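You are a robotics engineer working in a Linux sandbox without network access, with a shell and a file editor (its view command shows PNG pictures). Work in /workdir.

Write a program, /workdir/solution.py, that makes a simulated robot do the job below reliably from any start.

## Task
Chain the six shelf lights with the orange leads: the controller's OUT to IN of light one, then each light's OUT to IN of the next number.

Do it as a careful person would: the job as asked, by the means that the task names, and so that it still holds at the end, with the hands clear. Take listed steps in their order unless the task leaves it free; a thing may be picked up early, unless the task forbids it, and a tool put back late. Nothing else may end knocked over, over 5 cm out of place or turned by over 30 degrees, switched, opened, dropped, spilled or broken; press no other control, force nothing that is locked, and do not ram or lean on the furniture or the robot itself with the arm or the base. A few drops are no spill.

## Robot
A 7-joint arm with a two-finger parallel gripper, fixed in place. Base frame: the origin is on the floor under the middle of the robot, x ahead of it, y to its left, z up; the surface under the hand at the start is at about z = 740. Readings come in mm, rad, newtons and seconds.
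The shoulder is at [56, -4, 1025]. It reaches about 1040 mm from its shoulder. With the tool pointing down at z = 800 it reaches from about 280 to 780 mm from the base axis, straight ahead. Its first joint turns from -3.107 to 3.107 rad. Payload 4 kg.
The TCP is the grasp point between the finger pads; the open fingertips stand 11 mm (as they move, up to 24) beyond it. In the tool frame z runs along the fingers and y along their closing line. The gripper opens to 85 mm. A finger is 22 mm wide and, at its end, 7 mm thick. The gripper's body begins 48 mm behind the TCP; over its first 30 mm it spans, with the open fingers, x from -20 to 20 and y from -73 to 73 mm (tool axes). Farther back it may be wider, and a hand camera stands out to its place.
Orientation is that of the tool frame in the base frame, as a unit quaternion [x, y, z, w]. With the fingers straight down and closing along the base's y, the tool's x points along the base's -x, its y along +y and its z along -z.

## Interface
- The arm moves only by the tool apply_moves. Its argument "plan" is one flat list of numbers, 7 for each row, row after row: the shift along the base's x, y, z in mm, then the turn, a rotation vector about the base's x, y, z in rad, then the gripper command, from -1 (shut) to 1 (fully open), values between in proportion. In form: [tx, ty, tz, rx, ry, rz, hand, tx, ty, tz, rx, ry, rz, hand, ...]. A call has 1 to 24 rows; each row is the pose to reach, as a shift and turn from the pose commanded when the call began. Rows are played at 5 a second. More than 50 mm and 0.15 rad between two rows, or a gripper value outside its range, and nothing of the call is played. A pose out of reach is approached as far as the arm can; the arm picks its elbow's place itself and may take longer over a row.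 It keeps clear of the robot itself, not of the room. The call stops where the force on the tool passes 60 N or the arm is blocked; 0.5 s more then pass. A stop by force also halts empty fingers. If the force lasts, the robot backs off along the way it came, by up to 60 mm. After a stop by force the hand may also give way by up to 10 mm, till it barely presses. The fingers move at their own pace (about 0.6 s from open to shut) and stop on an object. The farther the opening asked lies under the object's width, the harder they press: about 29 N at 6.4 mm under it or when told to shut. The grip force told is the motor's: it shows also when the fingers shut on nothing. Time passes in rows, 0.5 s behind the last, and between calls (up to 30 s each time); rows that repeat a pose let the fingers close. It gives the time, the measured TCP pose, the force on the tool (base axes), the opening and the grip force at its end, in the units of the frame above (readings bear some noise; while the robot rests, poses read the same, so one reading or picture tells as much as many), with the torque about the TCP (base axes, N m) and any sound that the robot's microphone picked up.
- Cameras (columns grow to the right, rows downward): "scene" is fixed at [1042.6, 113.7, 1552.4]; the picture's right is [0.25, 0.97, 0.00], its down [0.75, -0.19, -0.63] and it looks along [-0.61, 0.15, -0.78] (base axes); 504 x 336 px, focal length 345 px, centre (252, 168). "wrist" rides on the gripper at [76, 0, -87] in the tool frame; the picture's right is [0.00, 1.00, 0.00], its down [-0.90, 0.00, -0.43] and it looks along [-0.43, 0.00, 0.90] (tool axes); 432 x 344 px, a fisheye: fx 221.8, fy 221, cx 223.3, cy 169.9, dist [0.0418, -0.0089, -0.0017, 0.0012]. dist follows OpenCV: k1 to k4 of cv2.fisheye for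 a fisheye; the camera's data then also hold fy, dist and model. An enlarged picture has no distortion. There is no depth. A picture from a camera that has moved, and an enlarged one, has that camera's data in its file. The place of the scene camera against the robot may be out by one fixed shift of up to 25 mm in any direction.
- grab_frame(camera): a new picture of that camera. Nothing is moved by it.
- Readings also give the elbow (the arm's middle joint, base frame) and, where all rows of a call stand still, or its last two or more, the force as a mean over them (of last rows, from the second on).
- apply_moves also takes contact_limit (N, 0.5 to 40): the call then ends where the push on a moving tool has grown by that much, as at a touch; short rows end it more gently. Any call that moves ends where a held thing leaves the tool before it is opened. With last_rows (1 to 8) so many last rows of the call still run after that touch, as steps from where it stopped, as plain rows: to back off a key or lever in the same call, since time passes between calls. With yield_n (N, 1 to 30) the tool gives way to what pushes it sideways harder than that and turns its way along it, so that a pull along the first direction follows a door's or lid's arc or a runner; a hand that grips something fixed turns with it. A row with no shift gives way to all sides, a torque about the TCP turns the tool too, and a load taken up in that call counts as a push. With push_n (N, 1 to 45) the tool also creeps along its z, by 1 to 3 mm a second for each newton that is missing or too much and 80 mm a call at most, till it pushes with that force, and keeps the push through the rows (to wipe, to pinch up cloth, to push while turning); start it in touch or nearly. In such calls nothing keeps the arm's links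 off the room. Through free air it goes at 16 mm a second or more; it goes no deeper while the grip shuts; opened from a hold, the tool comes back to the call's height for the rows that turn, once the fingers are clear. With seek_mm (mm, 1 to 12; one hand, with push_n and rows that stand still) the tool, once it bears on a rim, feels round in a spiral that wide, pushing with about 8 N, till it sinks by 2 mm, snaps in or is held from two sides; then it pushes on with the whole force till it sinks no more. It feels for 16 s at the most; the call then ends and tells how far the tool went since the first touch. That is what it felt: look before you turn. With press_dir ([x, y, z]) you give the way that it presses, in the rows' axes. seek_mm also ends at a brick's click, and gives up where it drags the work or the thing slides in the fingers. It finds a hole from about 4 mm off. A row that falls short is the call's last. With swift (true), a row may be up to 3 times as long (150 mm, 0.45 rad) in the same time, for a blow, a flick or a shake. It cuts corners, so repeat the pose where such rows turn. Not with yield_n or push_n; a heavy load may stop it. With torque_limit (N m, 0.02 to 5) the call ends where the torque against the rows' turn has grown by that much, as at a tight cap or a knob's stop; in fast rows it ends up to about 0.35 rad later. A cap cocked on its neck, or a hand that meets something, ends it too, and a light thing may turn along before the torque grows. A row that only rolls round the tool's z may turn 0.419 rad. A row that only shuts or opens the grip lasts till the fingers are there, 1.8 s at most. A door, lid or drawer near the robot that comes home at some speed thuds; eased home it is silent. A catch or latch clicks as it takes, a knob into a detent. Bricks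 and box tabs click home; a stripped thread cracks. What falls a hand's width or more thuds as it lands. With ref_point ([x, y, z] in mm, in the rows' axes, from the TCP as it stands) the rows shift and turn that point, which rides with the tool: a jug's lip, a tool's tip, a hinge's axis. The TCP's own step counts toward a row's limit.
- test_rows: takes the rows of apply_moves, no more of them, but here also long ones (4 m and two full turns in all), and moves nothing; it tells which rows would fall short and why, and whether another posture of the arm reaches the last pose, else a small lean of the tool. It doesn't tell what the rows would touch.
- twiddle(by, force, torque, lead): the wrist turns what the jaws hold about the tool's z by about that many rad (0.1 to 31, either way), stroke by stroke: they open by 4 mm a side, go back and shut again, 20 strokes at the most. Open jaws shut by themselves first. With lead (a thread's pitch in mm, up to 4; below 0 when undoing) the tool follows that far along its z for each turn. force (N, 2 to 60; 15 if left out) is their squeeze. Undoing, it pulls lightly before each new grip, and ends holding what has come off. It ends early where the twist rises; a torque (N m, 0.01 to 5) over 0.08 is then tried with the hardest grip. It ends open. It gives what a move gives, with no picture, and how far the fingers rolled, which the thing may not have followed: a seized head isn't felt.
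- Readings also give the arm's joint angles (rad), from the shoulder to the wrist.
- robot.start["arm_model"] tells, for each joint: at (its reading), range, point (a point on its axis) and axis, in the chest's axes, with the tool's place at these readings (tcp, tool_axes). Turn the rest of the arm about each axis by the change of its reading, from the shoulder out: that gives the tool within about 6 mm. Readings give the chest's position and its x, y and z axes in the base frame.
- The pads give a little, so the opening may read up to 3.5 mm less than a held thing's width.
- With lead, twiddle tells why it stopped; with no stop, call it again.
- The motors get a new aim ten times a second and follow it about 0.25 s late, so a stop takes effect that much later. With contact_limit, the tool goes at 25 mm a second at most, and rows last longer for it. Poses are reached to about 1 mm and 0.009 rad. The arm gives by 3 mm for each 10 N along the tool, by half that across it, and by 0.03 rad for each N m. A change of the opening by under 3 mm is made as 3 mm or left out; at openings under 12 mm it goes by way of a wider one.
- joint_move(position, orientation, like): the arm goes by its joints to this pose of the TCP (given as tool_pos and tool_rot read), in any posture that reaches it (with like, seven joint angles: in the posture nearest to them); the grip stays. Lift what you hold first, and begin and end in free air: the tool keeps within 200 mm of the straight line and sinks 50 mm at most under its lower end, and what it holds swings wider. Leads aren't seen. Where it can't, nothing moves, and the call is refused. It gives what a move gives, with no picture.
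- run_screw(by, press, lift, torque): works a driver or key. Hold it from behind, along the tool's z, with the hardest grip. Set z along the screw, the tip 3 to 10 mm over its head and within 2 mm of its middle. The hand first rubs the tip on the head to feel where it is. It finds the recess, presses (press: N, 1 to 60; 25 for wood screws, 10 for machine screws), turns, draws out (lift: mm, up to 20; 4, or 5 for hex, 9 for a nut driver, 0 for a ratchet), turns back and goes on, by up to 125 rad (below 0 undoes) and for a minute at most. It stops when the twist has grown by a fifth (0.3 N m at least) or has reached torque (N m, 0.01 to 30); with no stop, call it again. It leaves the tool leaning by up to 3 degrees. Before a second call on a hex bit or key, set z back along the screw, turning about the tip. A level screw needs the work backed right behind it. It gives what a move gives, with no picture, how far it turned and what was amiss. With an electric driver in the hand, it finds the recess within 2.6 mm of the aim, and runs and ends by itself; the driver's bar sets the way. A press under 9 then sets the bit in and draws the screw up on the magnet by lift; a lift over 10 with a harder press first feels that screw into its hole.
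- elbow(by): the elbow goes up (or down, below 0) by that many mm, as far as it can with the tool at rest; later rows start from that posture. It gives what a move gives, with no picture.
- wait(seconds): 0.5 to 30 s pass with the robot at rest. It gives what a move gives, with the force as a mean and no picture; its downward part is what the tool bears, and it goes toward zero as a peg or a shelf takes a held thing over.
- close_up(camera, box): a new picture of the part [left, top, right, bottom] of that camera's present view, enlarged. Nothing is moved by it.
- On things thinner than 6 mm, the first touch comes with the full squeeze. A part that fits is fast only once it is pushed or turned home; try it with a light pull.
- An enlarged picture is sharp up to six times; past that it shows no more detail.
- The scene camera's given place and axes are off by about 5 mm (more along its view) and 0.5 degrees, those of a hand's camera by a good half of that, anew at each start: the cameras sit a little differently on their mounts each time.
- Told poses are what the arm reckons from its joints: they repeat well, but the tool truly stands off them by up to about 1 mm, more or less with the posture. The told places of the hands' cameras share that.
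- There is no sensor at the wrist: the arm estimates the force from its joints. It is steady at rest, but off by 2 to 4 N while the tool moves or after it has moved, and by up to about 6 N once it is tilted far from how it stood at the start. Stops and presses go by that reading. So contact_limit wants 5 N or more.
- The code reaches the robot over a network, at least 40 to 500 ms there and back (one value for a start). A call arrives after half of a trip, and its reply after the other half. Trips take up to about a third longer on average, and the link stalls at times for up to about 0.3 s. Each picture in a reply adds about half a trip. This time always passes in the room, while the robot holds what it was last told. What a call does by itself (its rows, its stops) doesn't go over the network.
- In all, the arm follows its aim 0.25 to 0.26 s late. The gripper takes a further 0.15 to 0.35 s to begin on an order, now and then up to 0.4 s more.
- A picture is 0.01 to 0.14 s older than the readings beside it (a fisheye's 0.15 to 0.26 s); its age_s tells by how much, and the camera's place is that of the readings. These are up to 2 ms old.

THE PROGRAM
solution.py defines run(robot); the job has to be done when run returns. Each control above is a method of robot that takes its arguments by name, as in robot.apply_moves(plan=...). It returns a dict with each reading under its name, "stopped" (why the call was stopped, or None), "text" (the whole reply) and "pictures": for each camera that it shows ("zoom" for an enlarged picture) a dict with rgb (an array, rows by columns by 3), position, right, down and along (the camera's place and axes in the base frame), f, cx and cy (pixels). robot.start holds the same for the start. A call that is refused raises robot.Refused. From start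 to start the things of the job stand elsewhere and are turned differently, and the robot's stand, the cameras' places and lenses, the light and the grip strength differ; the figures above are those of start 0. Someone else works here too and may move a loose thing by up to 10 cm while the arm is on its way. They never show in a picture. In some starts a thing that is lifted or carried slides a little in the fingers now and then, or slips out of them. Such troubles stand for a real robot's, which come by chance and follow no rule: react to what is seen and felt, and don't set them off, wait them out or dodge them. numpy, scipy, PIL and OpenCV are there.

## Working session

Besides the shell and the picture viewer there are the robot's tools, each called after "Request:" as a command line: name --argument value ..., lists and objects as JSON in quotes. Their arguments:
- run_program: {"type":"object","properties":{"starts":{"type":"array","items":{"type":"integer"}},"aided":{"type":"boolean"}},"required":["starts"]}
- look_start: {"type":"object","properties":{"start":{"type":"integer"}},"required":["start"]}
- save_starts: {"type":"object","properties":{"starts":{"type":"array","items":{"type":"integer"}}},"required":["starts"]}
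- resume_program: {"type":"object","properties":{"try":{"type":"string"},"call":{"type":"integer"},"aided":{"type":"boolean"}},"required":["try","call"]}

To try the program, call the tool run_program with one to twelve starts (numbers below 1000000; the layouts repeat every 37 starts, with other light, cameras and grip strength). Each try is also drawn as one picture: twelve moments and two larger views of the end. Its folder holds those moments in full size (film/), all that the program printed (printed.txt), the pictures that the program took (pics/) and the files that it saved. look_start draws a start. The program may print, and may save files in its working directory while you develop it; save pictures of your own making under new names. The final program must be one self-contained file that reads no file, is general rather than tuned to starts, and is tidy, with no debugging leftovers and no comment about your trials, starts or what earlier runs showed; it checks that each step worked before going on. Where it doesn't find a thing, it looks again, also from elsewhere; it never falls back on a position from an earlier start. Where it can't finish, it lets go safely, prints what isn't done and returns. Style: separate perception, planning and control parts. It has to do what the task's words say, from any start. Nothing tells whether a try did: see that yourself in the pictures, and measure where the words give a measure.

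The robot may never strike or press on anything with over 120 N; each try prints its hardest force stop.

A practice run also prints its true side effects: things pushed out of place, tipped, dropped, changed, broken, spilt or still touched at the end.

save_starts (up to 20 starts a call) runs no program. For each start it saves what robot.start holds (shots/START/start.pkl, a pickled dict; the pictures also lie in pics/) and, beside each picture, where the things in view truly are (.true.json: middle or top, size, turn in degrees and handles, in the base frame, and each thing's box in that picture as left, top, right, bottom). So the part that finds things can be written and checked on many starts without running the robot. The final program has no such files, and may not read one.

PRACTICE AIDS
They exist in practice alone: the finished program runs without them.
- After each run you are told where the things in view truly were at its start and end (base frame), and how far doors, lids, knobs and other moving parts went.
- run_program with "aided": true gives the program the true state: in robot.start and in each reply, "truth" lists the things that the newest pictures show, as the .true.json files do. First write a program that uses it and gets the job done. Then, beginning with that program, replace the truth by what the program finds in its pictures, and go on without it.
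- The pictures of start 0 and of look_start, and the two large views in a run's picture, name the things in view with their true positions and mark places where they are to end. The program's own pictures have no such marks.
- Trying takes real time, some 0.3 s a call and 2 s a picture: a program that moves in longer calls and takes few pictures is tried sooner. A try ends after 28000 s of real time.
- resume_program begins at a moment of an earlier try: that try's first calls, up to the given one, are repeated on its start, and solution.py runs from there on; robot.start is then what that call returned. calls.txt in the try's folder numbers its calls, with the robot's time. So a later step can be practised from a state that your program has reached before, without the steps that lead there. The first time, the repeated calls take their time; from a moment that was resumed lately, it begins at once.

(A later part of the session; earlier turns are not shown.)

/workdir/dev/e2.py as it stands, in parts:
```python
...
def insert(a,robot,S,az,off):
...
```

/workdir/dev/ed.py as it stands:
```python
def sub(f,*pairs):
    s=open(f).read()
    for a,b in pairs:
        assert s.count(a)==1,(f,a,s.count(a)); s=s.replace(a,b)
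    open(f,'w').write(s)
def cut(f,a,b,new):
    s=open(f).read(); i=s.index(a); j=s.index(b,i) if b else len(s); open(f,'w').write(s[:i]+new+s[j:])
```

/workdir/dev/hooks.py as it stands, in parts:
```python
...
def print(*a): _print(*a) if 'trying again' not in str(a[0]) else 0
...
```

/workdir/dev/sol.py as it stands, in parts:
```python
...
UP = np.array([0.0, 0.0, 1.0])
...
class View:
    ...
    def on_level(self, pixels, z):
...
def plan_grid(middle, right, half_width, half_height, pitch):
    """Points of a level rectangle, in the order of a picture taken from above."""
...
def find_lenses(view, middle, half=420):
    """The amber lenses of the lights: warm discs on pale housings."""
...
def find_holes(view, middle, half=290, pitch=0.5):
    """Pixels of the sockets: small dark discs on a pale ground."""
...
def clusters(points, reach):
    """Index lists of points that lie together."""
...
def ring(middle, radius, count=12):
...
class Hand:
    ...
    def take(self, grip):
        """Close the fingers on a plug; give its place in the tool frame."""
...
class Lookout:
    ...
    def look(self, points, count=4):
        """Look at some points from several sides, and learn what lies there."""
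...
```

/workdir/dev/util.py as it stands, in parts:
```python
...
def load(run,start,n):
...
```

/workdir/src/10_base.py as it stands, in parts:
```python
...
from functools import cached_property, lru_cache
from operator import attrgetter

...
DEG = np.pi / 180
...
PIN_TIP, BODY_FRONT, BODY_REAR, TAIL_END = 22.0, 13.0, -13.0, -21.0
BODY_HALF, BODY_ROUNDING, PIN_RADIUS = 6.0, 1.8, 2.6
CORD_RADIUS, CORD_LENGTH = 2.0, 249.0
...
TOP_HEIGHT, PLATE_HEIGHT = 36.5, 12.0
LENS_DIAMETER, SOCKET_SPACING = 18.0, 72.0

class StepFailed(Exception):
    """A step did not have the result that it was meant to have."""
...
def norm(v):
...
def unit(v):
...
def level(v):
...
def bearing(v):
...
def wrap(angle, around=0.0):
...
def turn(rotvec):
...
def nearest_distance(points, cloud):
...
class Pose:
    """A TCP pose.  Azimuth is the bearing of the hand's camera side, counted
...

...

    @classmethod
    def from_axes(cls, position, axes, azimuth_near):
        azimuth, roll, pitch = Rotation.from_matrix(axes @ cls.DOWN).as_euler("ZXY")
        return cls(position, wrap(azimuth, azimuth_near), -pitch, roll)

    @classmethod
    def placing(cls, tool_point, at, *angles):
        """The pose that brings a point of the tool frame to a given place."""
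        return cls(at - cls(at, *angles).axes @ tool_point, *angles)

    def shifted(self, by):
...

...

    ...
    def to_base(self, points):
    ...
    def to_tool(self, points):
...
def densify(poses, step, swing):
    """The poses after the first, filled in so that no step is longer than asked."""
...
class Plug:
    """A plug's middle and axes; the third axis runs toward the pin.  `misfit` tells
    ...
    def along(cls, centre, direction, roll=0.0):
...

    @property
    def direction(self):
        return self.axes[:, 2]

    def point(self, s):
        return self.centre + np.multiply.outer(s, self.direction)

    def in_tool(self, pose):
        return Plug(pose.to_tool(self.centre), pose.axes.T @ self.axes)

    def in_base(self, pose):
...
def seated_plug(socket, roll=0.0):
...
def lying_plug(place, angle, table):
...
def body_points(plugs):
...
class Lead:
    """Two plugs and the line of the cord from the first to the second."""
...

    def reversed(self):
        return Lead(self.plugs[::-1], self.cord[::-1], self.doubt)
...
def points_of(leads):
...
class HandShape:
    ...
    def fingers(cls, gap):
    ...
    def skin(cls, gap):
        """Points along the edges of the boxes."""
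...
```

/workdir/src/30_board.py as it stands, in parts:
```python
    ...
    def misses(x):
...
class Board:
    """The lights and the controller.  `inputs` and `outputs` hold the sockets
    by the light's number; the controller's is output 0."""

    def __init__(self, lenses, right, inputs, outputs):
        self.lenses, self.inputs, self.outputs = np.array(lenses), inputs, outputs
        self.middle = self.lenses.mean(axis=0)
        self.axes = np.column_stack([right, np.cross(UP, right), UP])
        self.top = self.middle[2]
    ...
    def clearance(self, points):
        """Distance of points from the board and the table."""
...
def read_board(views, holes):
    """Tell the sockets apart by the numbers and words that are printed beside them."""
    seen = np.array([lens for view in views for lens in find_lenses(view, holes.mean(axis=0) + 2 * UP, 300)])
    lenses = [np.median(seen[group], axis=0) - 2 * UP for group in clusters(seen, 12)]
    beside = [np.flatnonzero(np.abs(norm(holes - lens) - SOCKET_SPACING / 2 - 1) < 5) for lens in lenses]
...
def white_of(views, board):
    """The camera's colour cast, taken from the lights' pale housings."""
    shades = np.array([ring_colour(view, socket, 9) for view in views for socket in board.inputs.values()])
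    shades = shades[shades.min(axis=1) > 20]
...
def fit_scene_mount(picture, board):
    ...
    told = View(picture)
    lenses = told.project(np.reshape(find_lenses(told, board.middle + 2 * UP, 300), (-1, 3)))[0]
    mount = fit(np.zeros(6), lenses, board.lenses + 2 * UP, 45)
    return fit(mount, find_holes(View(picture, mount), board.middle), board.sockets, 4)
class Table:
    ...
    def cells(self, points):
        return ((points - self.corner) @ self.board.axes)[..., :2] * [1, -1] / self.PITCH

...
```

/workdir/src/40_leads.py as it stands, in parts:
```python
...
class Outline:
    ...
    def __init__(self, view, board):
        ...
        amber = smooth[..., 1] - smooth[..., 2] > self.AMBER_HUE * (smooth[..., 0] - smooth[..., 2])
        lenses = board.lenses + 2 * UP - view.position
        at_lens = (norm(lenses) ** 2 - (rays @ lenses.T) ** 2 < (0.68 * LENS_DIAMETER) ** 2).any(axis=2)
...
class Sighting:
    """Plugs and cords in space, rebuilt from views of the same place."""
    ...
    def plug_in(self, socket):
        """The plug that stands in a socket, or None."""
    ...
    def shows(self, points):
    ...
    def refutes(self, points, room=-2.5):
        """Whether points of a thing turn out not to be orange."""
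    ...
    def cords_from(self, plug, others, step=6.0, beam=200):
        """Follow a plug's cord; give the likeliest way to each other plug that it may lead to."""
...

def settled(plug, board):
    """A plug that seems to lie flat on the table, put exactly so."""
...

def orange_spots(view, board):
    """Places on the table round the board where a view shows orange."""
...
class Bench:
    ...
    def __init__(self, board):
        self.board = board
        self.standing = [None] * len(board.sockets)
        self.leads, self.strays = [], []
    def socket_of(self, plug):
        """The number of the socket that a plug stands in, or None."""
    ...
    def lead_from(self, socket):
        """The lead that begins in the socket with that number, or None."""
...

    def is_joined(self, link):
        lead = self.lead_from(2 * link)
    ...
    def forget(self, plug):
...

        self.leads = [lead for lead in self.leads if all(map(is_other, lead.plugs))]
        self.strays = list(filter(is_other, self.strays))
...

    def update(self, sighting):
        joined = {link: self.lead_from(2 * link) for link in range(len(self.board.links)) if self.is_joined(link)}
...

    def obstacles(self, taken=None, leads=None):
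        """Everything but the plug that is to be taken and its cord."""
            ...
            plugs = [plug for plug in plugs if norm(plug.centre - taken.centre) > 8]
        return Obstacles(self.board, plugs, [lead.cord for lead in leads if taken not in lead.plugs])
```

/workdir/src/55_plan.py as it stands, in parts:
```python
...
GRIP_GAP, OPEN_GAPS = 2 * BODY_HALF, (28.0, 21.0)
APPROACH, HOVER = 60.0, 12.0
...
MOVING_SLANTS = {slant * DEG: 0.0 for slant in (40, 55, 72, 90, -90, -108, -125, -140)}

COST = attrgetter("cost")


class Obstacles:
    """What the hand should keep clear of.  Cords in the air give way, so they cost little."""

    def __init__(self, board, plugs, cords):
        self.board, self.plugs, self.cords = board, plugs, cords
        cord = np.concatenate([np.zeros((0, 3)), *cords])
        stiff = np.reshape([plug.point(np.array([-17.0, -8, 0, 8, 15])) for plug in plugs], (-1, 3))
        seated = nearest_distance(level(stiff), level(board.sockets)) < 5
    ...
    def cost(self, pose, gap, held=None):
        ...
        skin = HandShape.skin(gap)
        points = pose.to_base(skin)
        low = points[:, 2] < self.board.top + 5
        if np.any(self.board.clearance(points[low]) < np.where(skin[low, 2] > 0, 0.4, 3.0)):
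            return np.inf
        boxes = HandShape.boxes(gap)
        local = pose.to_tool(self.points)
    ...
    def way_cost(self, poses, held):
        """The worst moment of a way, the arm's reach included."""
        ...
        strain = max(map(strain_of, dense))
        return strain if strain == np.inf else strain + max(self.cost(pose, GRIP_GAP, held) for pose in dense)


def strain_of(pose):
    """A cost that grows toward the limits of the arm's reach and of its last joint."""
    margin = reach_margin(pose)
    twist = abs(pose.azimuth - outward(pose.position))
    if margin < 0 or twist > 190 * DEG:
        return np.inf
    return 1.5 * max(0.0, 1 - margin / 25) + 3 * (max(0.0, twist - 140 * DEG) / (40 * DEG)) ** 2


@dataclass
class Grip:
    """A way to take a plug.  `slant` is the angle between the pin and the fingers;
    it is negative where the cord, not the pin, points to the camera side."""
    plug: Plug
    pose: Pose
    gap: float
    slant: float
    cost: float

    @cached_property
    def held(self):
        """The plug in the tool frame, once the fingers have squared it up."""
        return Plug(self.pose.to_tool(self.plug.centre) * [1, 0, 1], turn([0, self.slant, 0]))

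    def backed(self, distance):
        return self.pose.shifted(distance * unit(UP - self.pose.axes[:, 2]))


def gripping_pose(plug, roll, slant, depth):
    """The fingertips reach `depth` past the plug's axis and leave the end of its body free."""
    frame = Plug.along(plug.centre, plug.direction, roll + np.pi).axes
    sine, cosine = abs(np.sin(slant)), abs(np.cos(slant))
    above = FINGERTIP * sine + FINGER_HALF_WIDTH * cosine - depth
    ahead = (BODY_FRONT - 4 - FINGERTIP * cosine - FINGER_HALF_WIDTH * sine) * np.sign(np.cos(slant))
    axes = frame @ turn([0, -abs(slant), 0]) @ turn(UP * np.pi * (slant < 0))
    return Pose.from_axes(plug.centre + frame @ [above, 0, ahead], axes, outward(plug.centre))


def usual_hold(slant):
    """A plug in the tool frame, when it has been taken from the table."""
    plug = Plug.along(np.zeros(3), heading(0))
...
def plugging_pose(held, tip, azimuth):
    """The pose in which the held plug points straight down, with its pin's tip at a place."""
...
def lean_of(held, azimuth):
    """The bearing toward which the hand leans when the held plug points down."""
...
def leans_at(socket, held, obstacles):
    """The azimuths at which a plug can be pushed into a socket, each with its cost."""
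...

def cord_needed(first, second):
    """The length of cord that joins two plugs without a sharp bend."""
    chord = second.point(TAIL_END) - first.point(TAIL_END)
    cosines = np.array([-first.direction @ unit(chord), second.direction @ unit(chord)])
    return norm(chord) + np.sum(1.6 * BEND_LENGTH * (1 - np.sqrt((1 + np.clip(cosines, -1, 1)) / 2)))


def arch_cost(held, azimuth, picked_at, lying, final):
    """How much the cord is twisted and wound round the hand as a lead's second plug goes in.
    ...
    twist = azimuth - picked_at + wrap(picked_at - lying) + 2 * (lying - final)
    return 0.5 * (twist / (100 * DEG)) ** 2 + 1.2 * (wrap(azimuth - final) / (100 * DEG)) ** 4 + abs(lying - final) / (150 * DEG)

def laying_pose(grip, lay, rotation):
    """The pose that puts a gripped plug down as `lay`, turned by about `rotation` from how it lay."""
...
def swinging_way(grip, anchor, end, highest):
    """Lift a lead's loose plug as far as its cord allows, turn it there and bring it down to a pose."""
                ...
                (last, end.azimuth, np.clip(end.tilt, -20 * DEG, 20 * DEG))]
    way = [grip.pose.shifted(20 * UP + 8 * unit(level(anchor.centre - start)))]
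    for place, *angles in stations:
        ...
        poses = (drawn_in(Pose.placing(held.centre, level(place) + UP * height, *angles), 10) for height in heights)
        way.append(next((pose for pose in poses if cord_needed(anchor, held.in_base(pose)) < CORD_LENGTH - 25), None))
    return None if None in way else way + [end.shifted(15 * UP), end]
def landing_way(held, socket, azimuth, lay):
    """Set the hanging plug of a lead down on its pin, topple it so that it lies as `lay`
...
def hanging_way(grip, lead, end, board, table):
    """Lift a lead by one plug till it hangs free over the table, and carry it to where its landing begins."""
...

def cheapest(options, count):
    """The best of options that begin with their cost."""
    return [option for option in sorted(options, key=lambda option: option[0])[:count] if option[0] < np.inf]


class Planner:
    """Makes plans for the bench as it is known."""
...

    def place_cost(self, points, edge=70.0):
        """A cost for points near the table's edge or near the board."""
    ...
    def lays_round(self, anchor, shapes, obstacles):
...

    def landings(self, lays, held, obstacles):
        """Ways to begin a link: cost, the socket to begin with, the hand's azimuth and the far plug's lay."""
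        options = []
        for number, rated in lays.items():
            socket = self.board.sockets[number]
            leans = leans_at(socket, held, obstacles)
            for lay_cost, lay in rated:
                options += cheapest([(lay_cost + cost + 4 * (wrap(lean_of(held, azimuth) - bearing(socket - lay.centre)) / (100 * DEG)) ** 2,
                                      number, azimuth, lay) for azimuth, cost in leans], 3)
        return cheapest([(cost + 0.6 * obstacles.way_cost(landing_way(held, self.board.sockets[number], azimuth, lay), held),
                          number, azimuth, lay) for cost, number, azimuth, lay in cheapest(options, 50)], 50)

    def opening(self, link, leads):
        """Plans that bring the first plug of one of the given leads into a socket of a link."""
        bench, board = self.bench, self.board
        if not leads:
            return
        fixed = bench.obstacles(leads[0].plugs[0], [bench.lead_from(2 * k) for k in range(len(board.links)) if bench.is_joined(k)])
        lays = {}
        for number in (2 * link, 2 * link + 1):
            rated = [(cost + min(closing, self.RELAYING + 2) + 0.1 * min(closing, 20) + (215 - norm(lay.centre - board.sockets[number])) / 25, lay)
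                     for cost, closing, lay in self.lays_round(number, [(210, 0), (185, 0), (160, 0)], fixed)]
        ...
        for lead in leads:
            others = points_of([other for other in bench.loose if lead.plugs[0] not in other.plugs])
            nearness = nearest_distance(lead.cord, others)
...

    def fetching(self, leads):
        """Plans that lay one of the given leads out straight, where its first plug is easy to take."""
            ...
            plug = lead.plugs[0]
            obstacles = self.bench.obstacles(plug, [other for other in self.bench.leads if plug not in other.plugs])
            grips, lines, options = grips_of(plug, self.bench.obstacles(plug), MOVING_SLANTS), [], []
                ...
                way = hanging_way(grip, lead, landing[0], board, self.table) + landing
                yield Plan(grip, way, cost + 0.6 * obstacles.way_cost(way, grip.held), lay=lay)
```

Request:
resume_program --try "014_start8" --call 207 --aided true

```text
start 8: the program ran to its end; ended at 386 s after 18 calls; force stops 0; side effects: lc lead1 a is still touched; picture: runs/016_start8/film.png
truly, at the start (base frame, mm): orange lead middle [362.0, 486.0, 744.0]; orange plug middle [264.0, 379.0, 746.0], turned -43.0 degrees; orange plug middle [460.0, 592.0, 746.0], turned -43.0 degrees; orange lead middle [492.0, 166.0, 744.0]; orange plug middle [586.0, 56.0, 746.0], turned 40.0 degrees; orange plug middle [399.0, 276.0, 746.0], turned 40.0 degrees; orange lead middle [442.0, 228.0, 744.0]; orange plug middle [548.0, 130.0, 746.0], turned 47.0 degrees; orange plug middle [337.0, 327.0, 746.0], turned 46.0 degrees; orange lead middle [518.0, 214.0, 744.0]; orange plug middle [619.0, 111.0, 746.0], turned 45.0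 degrees; orange plug middle [416.0, 317.0, 746.0], turned 45.0 degrees; orange lead middle [779.0, 220.0, 744.0]; orange plug middle [678.0, 117.0, 746.0], turned -44.0 degrees; orange plug middle [880.0, 324.0, 746.0], turned -44.0 degrees; orange lead middle [870.0, 167.0, 744.0]
truly, at the end (base frame, mm): orange lead middle [554.0, 530.0, 832.0]; orange plug middle [549.0, 557.0, 789.0], turned -98.0 degrees; orange plug middle [490.0, 501.0, 788.0], turned -136.0 degrees; orange lead middle [492.0, 166.0, 744.0]; orange plug middle [586.0, 56.0, 746.0], turned 40.0 degrees; orange plug middle [399.0, 276.0, 746.0], turned 40.0 degrees; orange lead middle [442.0, 228.0, 744.0]; orange plug middle [548.0, 130.0, 746.0], turned 47.0 degrees; orange plug middle [337.0, 327.0, 746.0], turned 46.0 degrees; orange lead middle [518.0, 214.0, 744.0]; orange plug middle [619.0, 111.0, 746.0], turned 45.0 degrees; orange plug middle [416.0, 317.0, 746.0], turned 45.0 degrees; orange lead middle [779.0, 220.0, 744.0]; orange plug middle [880.0, 324.0, 746.0], turned -44.0 degrees; orange lead middle [870.0, 167.0, 744.0]; orange plug middle [784.0, 50.0, 746.0], turned -36.0 degrees
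12.1
4 [-0.1  0.   0. ] F [-2.1, -2.8, 5.8] M [0.24, -0.03, 0.25] ([554.0, 558.0, 791.0], 2)  
8 [-0.2  0.  -0.1] F [-3.8, -4.5, 10.5] M [0.17, -0.04, 0.23] ([554.0, 558.0, 791.0], 2)  
12 [-0.1  0.1 -0.6] F [-5.2, -5.9, 14.4] M [0.1, -0.05, 0.19] ([554.0, 558.0, 790.0], 2)  
15 [-0.2  0.1 -2.7] F [-6.6, -5.2, 16.1] M [-0.05, -0.11, 0.07] ([554.0, 558.0, 789.0], 2) SNAP 
0 [ 0.1  0.  -2.5] F [-0.6, 0.3, 0.5] M [0.26, -0.17, 0.28] ([554.0, 558.0, 789.0], 1)  
-7 [ 0.3 -0.1 -2.4] F [1.0, 2.8, -6.2] M [0.36, -0.11, 0.31] ([555.0, 558.0, 789.0], 1)  
-14 [-1.3 -0.7 -2. ] F [3.3, 3.0, -7.9] M [0.58, 0.03, 0.34] ([553.0, 558.0, 789.0], 1)  
-21 [-3.7 -1.3 -1.4] F [0.4, 2.9, -9.5] M [0.73, -0.18, 0.3] ([550.0, 557.0, 789.0], 2)  
-28 [-5.1 -1.7 -1.2] F [-2.7, -1.3, -1.1] M [0.26, -0.08, 0.09] ([549.0, 557.0, 789.0], 2)  stopped in row 2: the arm was 
pop
```

```bash
cd /workdir
cat > dev/t24.py <<'E'
from util import *
def marks(views,middle):
    out=[]
    for pts in ([l-2*UP for v in views for l in find_lenses(v,middle+2*UP,300)],[h for v in views for h in v.on_level(find_holes(v,middle),middle[2])]):
        pts=np.reshape(pts,(-1,3)); out.append(np.reshape([pts[g].mean(axis=0) for g in clusters(pts,6) if len(g)>=2],(-1,3)))
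    return out
for s in map(int,sys.argv[1:]):
  for f in sorted(glob.glob(f'/workdir/runs/014_start{s}/*look.pkl'))[::2 if s==8 else 1]:
    n=int(f.split('/')[-1][:3]); d=load(14,s,n); b=d['board']; t=time.time(); o=[]
    for m,k in zip(marks(d['views'],b.middle),(b.lenses,b.sockets)):
        if len(m):
            dist,i=cKDTree(k).query(m); e=(m-k[i])[dist<10]
            o.append(f"{len(e)}+{np.sum(dist>=10)} {e.mean(axis=0)[:2]} sd {e.std(axis=0).max():.1f}" if len(e) else f'0+{len(m)}')
        else: o.append('-')
    print(s,n,*o,sep=' | ')
print(time.time()-t)
E
python3 dev/t24.py 8 3
```

```text
8 | 1 | 3+0 [ 1.3 -0.3] sd 0.2 | 6+0 [-0.1  0.8] sd 0.1
8 | 3 | - | 1+0 [-0.2  1.1] sd 0.0
8 | 7 | 4+0 [-1.1  1.5] sd 0.5 | 8+0 [-0.5  0.7] sd 0.2
8 | 11 | 2+0 [-0.6  0.9] sd 0.2 | 5+0 [-0.3  0.4] sd 0.1
8 | 16 | 2+0 [-2.4  0.2] sd 0.7 | 2+0 [-2.5 -0.3] sd 0.2
8 | 20 | 2+0 [-2.3  0.2] sd 0.7 | 2+1 [-2.4 -0.3] sd 0.2
8 | 24 | 2+0 [-2.6  0.3] sd 0.7 | 2+0 [-2.7 -0.2] sd 0.2
8 | 29 | 3+0 [-2.  -0.1] sd 0.6 | 4+0 [-1.9 -0.6] sd 0.4
8 | 31 | 2+0 [-2.2 -0.7] sd 0.2 | 2+0 [-2.  -0.5] sd 0.2
8 | 35 | 3+0 [-2.   0.1] sd 0.8 | 7+0 [-1.5 -0.6] sd 0.7
8 | 40 | 4+0 [-1.8 -0.3] sd 0.6 | 5+0 [-1.4 -0.4] sd 0.6
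8 | 46 | 6+0 [-1.  -0.4] sd 1.0 | 6+0 [-1.  -0.1] sd 0.7
8 | 52 | 4+0 [-0.6 -0.6] sd 1.0 | 4+0 [-0.9 -0.3] sd 0.6
8 | 58 | 3+0 [-0.2 -0.9] sd 0.9 | 2+0 [-0.2  0.1] sd 0.3
8 | 63 | 1+0 [-0.1 -1. ] sd 0.0 | 1+0 [-0.6  0. ] sd 0.0
8 | 69 | 3+0 [ 0.2 -0.6] sd 0.7 | 1+0 [-1.3  0.5] sd 0.0
8 | 73 | 4+0 [-0.  -0.6] sd 0.9 | -
8 | 75 | 3+0 [ 0.  -0.4] sd 0.6 | -
8 | 77 | 4+0 [-1.4 -0.4] sd 0.5 | -
3 | 1 | 2+0 [-0.1 -0.4] sd 0.1 | 4+0 [0.1 0.2] sd 0.1
3 | 2 | 2+0 [ 0.1 -0.8] sd 0.2 | 2+0 [-0.4  0.2] sd 0.0
3 | 3 | 1+0 [-0.7  0.6] sd 0.0 | 4+0 [0.1 0. ] sd 0.1
3 | 6 | 3+0 [-0.9  1.2] sd 0.8 | 7+0 [0.1 0.1] sd 0.2
3 | 9 | 3+0 [-0.7  1. ] sd 0.7 | 5+0 [-0.1  0.1] sd 0.2
3 | 12 | 3+0 [-0.7  0.9] sd 0.3 | 7+0 [0.2 0.2] sd 0.1
3 | 14 | 3+0 [-1.  1.] sd 0.4 | 6+0 [0.  0.2] sd 0.1
3 | 17 | 4+0 [-0.5  0.6] sd 0.2 | 5+0 [0.  0.2] sd 0.2
3 | 20 | 4+0 [-0.2 -0.1] sd 0.4 | 4+0 [0.1 0.2] sd 0.1
3 | 23 | 6+0 [-0.3  0.1] sd 0.2 | 6+0 [-0.1  0.1] sd 0.1
3 | 26 | 2+0 [-0.3  0.1] sd 0.2 | 1+0 [0.1 0.1] sd 0.0
3 | 29 | 3+0 [-0.3  0.2] sd 0.4 | 3+0 [-0.2  0.4] sd 0.1
3 | 32 | 1+0 [ 0.1 -0.6] sd 0.0 | 1+0 [-0.3  0.1] sd 0.0
3 | 35 | 3+0 [-0.1  0. ] sd 0.2 | 2+0 [-0.1  0.5] sd 0.1
3 | 38 | 2+0 [-0.1 -0.1] sd 0.2 | -
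3 | 40 | 2+0 [-0.2 -0.2] sd 0.1 | -
3 | 43 | 3+0 [ 0.1 -0.6] sd 0.4 | -
3 | 44 | 3+0 [-0.2  0.2] sd 0.2 | -
3 | 45 | 4+0 [ 0.1 -0.6] sd 0.3 | -
3.6735968589782715
```

```bash
cd /workdir && python3 - <<'E'
import sys; sys.path.insert(0,'dev')
from ed import *
P='src/55_plan.py'
sub(P,
("""        cord = np.concatenate([np.zeros((0, 3)), *cords])
""","""        self.cord = cord = np.concatenate([np.zeros((0, 3)), *cords])
"""),
("""        points = pose.to_base(skin)
        low = points[:, 2] < self.board.top + 5
        if np.any(self.board.clearance(points[low]) < np.where(skin[low, 2] > 0, 0.4, 3.0)):
            return np.inf
""","""        points = pose.to_base(skin) + np.outer(skin[:, 2] > 0, (self.MARGIN - self.MARGIN_UNDER_TIPS) * UP)
        if np.any(self.board.clearance(points[points[:, 2] < self.board.top + self.MARGIN]) < self.MARGIN):
            return np.inf
"""),
('''so they cost little."""

''','''so they cost little."""

    MARGIN, MARGIN_UNDER_TIPS = 3.0, 0.4

'''),
('''max(self.cost(pose, GRIP_GAP, held) for pose in dense)
''','''max(self.cost(pose, GRIP_GAP, held) for pose in dense)

    def snag_cost(self, poses, held):
        """The risk that the held plug hooks a cord on its way and pinches it against the socket."""
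        track = np.array([pose.to_base(held.point(BODY_FRONT)) for pose in densify(poses, 6, 0.3)])
        return 6 * np.clip((22 - nearest_distance(track, self.cord).min()) / 14, 0, 1)

    def clearest_entry(self, way, held, allowed):
        """The cost of a way to a socket, and the way.  Where cords arch over the socket,
        it is changed so that the plug comes down beside them and slips in underneath."""
        end, ways = way[-1], [(self.snag_cost(way[-3:], held), way)]
        for aside in np.vstack([ring(np.zeros(3), radius, 10) for radius in (1, 22, 44)]) if ways[0][0] > 0 else []:
            entry = [end.shifted(aside + 55 * UP), end.shifted(aside + 2 * UP), end]
            if allowed(entry[0]):
                ways.append((self.snag_cost([way[-3], *entry], held) + norm(aside) / 50, way[:-2] + entry))
        return min(((cost + 0.6 * self.way_cost(way, held), way) for cost, way in cheapest(ways, 5)), key=FIRST)
'''),
('''COST = attrgetter("cost")
''','''COST, FIRST = attrgetter("cost"), itemgetter(0)


def cheapest(options, count):
    """The best of options that begin with their cost."""
    return [option for option in sorted(options, key=FIRST)[:count] if option[0] < np.inf]
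'''),
('''def cheapest(options, count):
    """The best of options that begin with their cost."""
    return [option for option in sorted(options, key=lambda option: option[0])[:count] if option[0] < np.inf]


''',''),
("    return 0.5 * (twist / (100 * DEG)) ** 2 + 1.2 * (wrap(azimuth - final) / (100 * DEG)) ** 4 + abs(lying - final) / (150 * DEG)",
 "    return (twist / (190 * DEG)) ** 2 + (wrap(azimuth - final) / (108 * DEG)) ** 4 + abs(lying - final) / (180 * DEG)"),
("    way = [grip.pose.shifted(20 * UP + 8 * unit(level(anchor.centre - start)))]","    way = [grip.pose.shifted(25 * UP + 8 * norm(level(grip.plug.direction)) * unit(level(anchor.centre - start)))]"),
)
cut(P,"@dataclass\nclass Plan:","    def place_cost",'''@dataclass
class Plan:
    """Take a plug and carry it along `way`; then push it into the socket with the given
    number, or let go of it if there is none.  `lay` is the plug that ends on the table."""
    kind: str
    grip: Grip
    way: list
    cost: float
    socket: int = None
    lay: Plug = None

    @property
    def course(self):
        return [self.grip.pose, *self.way]

    def likeness(self, other):
        """A cost for trying this plan after another one has been tried."""
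        def alike(a, b):
            return norm(a.position - b.position) < 15 and norm(a.angles - b.angles) < 20 * DEG

        same_remedy = self.kind == other.kind and self.kind not in ("open", "close")
        return 3 * alike(self.grip.pose, other.grip.pose) + 1.5 * alike(self.course[-1], other.course[-1]) + 5 * same_remedy


class Planner:
    """Makes plans for the bench as it is known."""

    def __init__(self, bench, table):
        self.bench, self.board, self.table = bench, bench.board, table

''')
cut(P,"    def landings(","    def opening(",'''    def landings(self, lays, held, obstacles):
        """Ways to begin a link: cost, the way, the socket to begin with and the far plug's lay."""
        options = []
        for number, rated in lays.items():
            socket = self.board.sockets[number]
            leans = leans_at(socket, held, obstacles)
            for lay_cost, lay in rated:
                onward = bearing(socket - lay.centre)
                options += cheapest([(lay_cost + cost + (wrap(lean_of(held, azimuth) - onward) / (50 * DEG)) ** 2, number, azimuth, lay)
                                     for azimuth, cost in leans], 3)
        for cost, number, azimuth, lay in cheapest(options, 40):
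            straight = landing_way(held, self.board.sockets[number], azimuth, lay)
            extra, way = obstacles.clearest_entry(straight, held, lambda pose: (pose.position - straight[-1].position) @ lay.direction > -12)
            yield cost + extra, way, number, lay

''')
cut(P,"            rated = [(cost + min(closing","    def fetching(",'''            rated = [(cost + min(closing, 7) + 0.1 * min(closing, 20) + (215 - norm(lay.centre - board.sockets[number])) / 25, lay)
                     for cost, closing, lay in self.lays_round(number, [(210, 0), (185, 0), (160, 0)], fixed)]
            lays[number] = cheapest(rated, 30)
        by_slant, options = {}, []
        for lead in leads:
            others = points_of([other for other in bench.loose if lead.plugs[0] not in other.plugs])
            nearness = nearest_distance(lead.cord, others)
            tangle = 2 * np.any(nearness < 8) + 3 * np.any(nearness[:len(nearness) // 3] < 8)
            for grip in grips_of(lead.plugs[0], bench.obstacles(lead.plugs[0]))[:3]:
                if grip.slant not in by_slant:
                    by_slant[grip.slant] = list(self.landings(lays, grip.held, fixed))
                options += cheapest([(grip.cost + tangle + cost + 5 * max(0, 1 - nearest_distance(lay.centre, others) / 60)
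                                      + norm(lay.centre - grip.plug.centre) / 150 + abs(way[0].azimuth - grip.pose.azimuth) / (200 * DEG),
                                      grip, lead, way, number, lay) for cost, way, number, lay in by_slant[grip.slant]], 3)
        for cost, grip, lead, landing, number, lay in cheapest(options, 30):
            way = hanging_way(grip, lead, landing[0], board, self.table)
            yield Plan("open", grip, way + landing, cost + 0.5 * max(map(strain_of, densify(way + landing[:1], 50, 0.3))), number, lay)

    def closing(self, anchor):
        """Plans that bring the far plug of the lead in the socket `anchor` into the link's other socket."""
        seated, plug = self.bench.lead_from(anchor).plugs
        socket, obstacles = self.board.sockets[anchor ^ 1], self.bench.obstacles(plug)
        lying, final = bearing(plug.centre - seated.centre), bearing(socket - seated.centre)
        options = [(grip.cost + cost + arch_cost(grip.held, azimuth, grip.pose.azimuth, lying, final), grip, azimuth)
                   for grip in grips_of(plug, obstacles) for azimuth, cost in leans_at(socket, grip.held, obstacles)]
        for cost, grip, azimuth in cheapest(options, 24):
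            way = swinging_way(grip, seated, plugging_pose(grip.held, socket + UP * HOVER, azimuth), 150)
            if way:
                extra, way = obstacles.clearest_entry(way, grip.held, lambda pose: is_slack(seated, grip.held.in_base(pose)))
                yield Plan("close", grip, way, cost + extra, anchor ^ 1)

    def pressing(self, number):
        """Plans that take a new grip of a plug that stands in a socket, to push it home."""
        plug = self.bench.standing[number]
        return (Plan("press", grip, [], grip.cost, number) for grip in grips_of(plug, self.bench.obstacles(plug)))

    def relaying(self, anchor):
        """Plans that lay the far plug of the lead in the socket `anchor` so that it is easier to take.
        The cord springs back, so the plug is turned farther than it is to lie."""
        seated, plug = self.bench.lead_from(anchor).plugs
        obstacles = self.bench.obstacles(plug)
        grips, lying = grips_of(plug, obstacles, MOVING_SLANTS), bearing(plug.centre - seated.centre)
        lasting = 0.45 * norm(level(plug.direction)) * np.clip(wrap(bearing(plug.direction) - lying), -1, 1)
        shapes = [(distance, lasting / DEG + side * bend) for distance, bend in ((200, 5), (190, 18), (165, 38), (135, 55)) for side in (-1, 1)]
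        options = []
        for cost, closing, lay in self.lays_round(anchor, shapes, obstacles) if grips else []:
            side = wrap(bearing(lay.centre - seated.centre), lying)
            bend = (wrap(bearing(lay.direction) - side) - lasting) / 0.55
            overbent = lying_plug(lay.centre, side + bend, self.board.table)
            for grip in grips:
                end = laying_pose(grip, overbent, side + bend - wrap(lean_of(grip.held, grip.pose.azimuth), lying))
                options.append((cost + closing + (bend / (70 * DEG)) ** 2 + abs(side - lying) + grip.cost + strain_of(end), grip, end, lay))
        for (cost, grip, end, lay), highest in itertools.product(cheapest(options, 20), (40, 150)):
            way = swinging_way(grip, seated, end, highest)
            if way:
                yield Plan("relay", grip, way, cost + 0.6 * obstacles.way_cost(way, grip.held) + highest / 200, lay=lay)

''')
sub(P,("yield Plan(grip, way, cost + 0.6 * obstacles.way_cost(way, grip.held), lay=lay)",'yield Plan("fetch", grip, way, cost + 0.6 * obstacles.way_cost(way, grip.held), lay=lay)'),
('''def cord_needed(first, second):
    """The length of cord that joins two plugs without a sharp bend."""''','''def is_slack(first, second):
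    """Whether a cord joins two plugs with length to spare and without a sharp bend."""'''),
("-1, 1)) / 2)))\n","-1, 1)) / 2))) < CORD_LENGTH - 25\n"),
("if cord_needed(anchor, held.in_base(pose)) < CORD_LENGTH - 25)","if is_slack(anchor, held.in_base(pose)))"))
sub('src/10_base.py',("from operator import attrgetter","from operator import attrgetter, itemgetter"))

# board tracking
B='src/30_board.py'
sub(B,('''        self.lenses, self.inputs, self.outputs = np.array(lenses), inputs, outputs
        self.middle = self.lenses.mean(axis=0)
''','''        self.lenses = np.array(lenses)
        self.links = range(len(inputs))
        self.sockets = np.array([socket for link in self.links for socket in (outputs[link], inputs[link + 1])])
        self.middle = self.lenses.mean(axis=0)
'''),
('''`inputs` and `outputs` hold the sockets
    by the light's number; the controller's is output 0."""''','''`inputs` and `outputs` hold the sockets by the light's
    number; the controller's is output 0.  Link k joins the sockets 2k and 2k + 1."""'''),
('''    @property
    def sockets(self):
        return np.concatenate(self.links)

    @property
    def links(self):
        """The pairs of sockets that are to be joined, in their order."""
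        return [(self.outputs[n - 1], self.inputs[n]) for n in sorted(self.inputs)]
''','''    def misses(self, lenses, holes, motion=(0.0, 0.0, 0.0)):
        """How far lenses and holes that are seen lie from the board's own, in units of what
        is usual, once the board is shifted along x and y and turned as `motion` says."""
        def moved(points):
            return self.middle + (points - self.middle) @ turn(UP * motion[2]).T + level(motion)

        return np.r_[nearest_distance(lenses, moved(self.lenses)) / 2.2, nearest_distance(holes, moved(self.sockets)) / 1.2]

    def move_onto(self, lenses, holes):
        """Follow the board to where its lenses and holes are seen; give its old and its new pose."""
        if len(lenses) < 2 or len(lenses) + len(holes) < 4:
            raise StepFailed("the board has moved out of view")
        trials = [level(seen - self.middle - turn(UP * angle) @ (own - self.middle)) + UP * angle
                  for seen, own, angle in itertools.product(lenses, self.lenses, np.arange(-45, 46, 1.5) * DEG)]
        guess = min(trials, key=lambda motion: np.minimum(self.misses(lenses, holes, motion), 5).sum() + norm(motion) / 40)
        motion = least_squares(lambda x: self.misses(lenses, holes, x), guess, loss="cauchy", x_scale=[1, 1, 0.01]).x
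        old, new = Pose(self.middle, 0), Pose(self.middle + level(motion), motion[2])
        self.lenses, self.sockets = (new.to_base(old.to_tool(points)) for points in (self.lenses, self.sockets))
        self.middle, self.axes = new.position, turn(UP * motion[2]) @ self.axes
        return old, new


def board_marks(views, middle):
    """The lenses and the empty sockets on which several views agree."""
    lenses = [lens - LENS_HEIGHT * UP for view in views for lens in find_lenses(view, middle + LENS_HEIGHT * UP, 300)]
    holes = [hole for view in views for hole in view.on_level(find_holes(view, middle, 240), middle[2])]
    return [np.reshape([np.median(seen[group], axis=0) for group in clusters(seen, 6) if len(group) >= 2], (-1, 3))
            for seen in (np.array(lenses), np.array(holes))]
'''),
("holes.mean(axis=0) + 2 * UP, 300)","holes.mean(axis=0) + LENS_HEIGHT * UP, 300)"),
("axis=0) - 2 * UP for group","axis=0) - LENS_HEIGHT * UP for group"),
("for socket in board.inputs.values()","for socket in board.sockets[1::2]"),
("board.middle + 2 * UP, 300)","board.middle + LENS_HEIGHT * UP, 300)"),
("board.lenses + 2 * UP, 45)","board.lenses + LENS_HEIGHT * UP, 45)"),
("""        self.board = board
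        grid = plan_grid(board.middle - UP""","""        self.axes = board.axes
        grid = plan_grid(board.middle - UP"""),
("(points - self.corner) @ self.board.axes","(points - self.corner) @ self.axes"))
sub('src/10_base.py',("LENS_DIAMETER, SOCKET_SPACING = 18.0, 72.0","LENS_DIAMETER, LENS_HEIGHT, SOCKET_SPACING = 18.0, 1.5, 72.0"),
('''    @property
    def points(self):
        return np.vstack''','''    @property
    def points(self):
        return np.vstack'''))
L='src/40_leads.py'
sub(L,("board.lenses + 2 * UP","board.lenses + LENS_HEIGHT * UP"))
cut(L,"def settled(","def orange_spots",'''def settled(plug, board, slack=0.2):
    """A plug that seems to lie flat on the table, within `slack`, put exactly so.  One that
    is propped up by its cord keeps its pitch; its roll gives way to the fingers."""
    height = plug.centre[2] - board.table - BODY_HALF
    if abs(height) < 14 * slack and abs(plug.direction[2]) < slack:
        upright = lying_plug(plug.centre, bearing(plug.direction), board.table)
    else:
        upright = Plug.along(plug.centre - UP * min(height, 0), plug.direction) if height < 6 else plug
    return replace(plug, centre=upright.centre, axes=upright.axes)


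''')
cut(L,"    def update(self, sighting):","    def obstacles(",'''    def move_with_board(self, old, new):
        """Take the standing plugs and the finished links along from the board's old pose to its new one."""
        def moved(plug):
            return plug and plug.in_tool(old).in_base(new)

        arches = [Lead(tuple(map(moved, lead.plugs)), new.to_base(old.to_tool(lead.cord)), lead.doubt) for lead in self.arches.values()]
        self.leads, self.standing = self.loose + arches, list(map(moved, self.standing))

    def settle(self, lead):
        held = [self.socket_of(plug) is not None for plug in lead.plugs]
        plugs = (plug if fast else settled(plug, self.board, 0.06 if any(held) else 0.2) for plug, fast in zip(lead.plugs, held))
        return replace(lead, plugs=tuple(plugs))

    def update(self, sighting):
        arches = self.arches
        for i, socket in enumerate(self.board.sockets):
            body = body_points([seated_plug(socket)])
            if sighting.shows(body).all():
                self.standing[i] = None if sighting.refutes(body, 1.5) else sighting.plug_in(socket) or self.standing[i]
        arches = {link: lead for link, lead in arches.items() if all(self.standing[2 * link:2 * link + 2])}
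        anchors = [plug for i, plug in enumerate(self.standing) if plug and i // 2 not in arches]
        free = list(map(self.sharpest, sighting.plugs([plug for plug in self.standing if plug])))
        leads = list(map(self.settle, sighting.leads(anchors + free)))
        for link, lead in arches.items():
            leads += sighting.cords_from(self.standing[2 * link], [self.standing[2 * link + 1]]) or [lead]
        for lead in self.leads:
            renewed = nearest_distance(body_points(lead.plugs), body_points([p for new in leads for p in new.plugs])).min() < 6
            if not renewed and not sighting.refutes(lead.points):
                leads.append(lead)
        unseen = [plug for plug in self.strays if not sighting.shows(body_points([plug])).all()]
        traced = body_points([plug for lead in leads for plug in lead.plugs])
        self.leads = leads
        self.strays = [settled(plug, self.board) for plug in free + unseen
                       if nearest_distance(plug.centre, traced) > 8 and plug.misfit < Sighting.FAIR_FIT]

''')
cut(L,"    def is_joined(self, link):","    @property\n    def loose",'''    @property
    def arches(self):
        """The leads that join the two sockets of a link, by that link."""
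        leads = {link: self.lead_from(2 * link) for link in self.board.links}
        return {link: lead for link, lead in leads.items() if lead and self.socket_of(lead.plugs[1]) == 2 * link + 1}

''')
sub(L,("[lead.cord for lead in leads if taken not in lead.plugs])","[lead.cord for lead in leads if not (taken and lead.has(taken))])"),
("""        self.leads = [lead for lead in self.leads if all(map(is_other, lead.plugs))]""","""        self.leads = [lead for lead in self.leads if not lead.has(plug)]"""))
sub('src/10_base.py',('''    def reversed(self):''','''    @classmethod
    def stub(cls, plug):
        """A lead of which only one plug is known."""
        return cls((plug, plug), plug.point(np.array([TAIL_END])))

    def has(self, plug):
        return any(norm(own.centre - plug.centre) < 8 for own in self.plugs)

    def reversed(self):'''))
sub(P,("[bench.lead_from(2 * k) for k in range(len(board.links)) if bench.is_joined(k)]","bench.arches.values()"),
("if lead.plugs[0] not in other.plugs]","if not other.has(lead.plugs[0])]"),
("if plug not in other.plugs]","if not other.has(plug)]"))
E
grep -n "links\|is_joined" src/*.py | grep -v "70_job" | cut -c1-140
```

```text
src/30_board.py:177:        self.links = range(len(inputs))
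src/30_board.py:178:        self.sockets = np.array([socket for link in self.links for socket in (outputs[link], inputs[link + 1])])
src/40_leads.py:297:        leads = {link: self.lead_from(2 * link) for link in self.board.links}
src/40_leads.py:323:        """Take the standing plugs and the finished links along from the board's old pose to its new one."""
```

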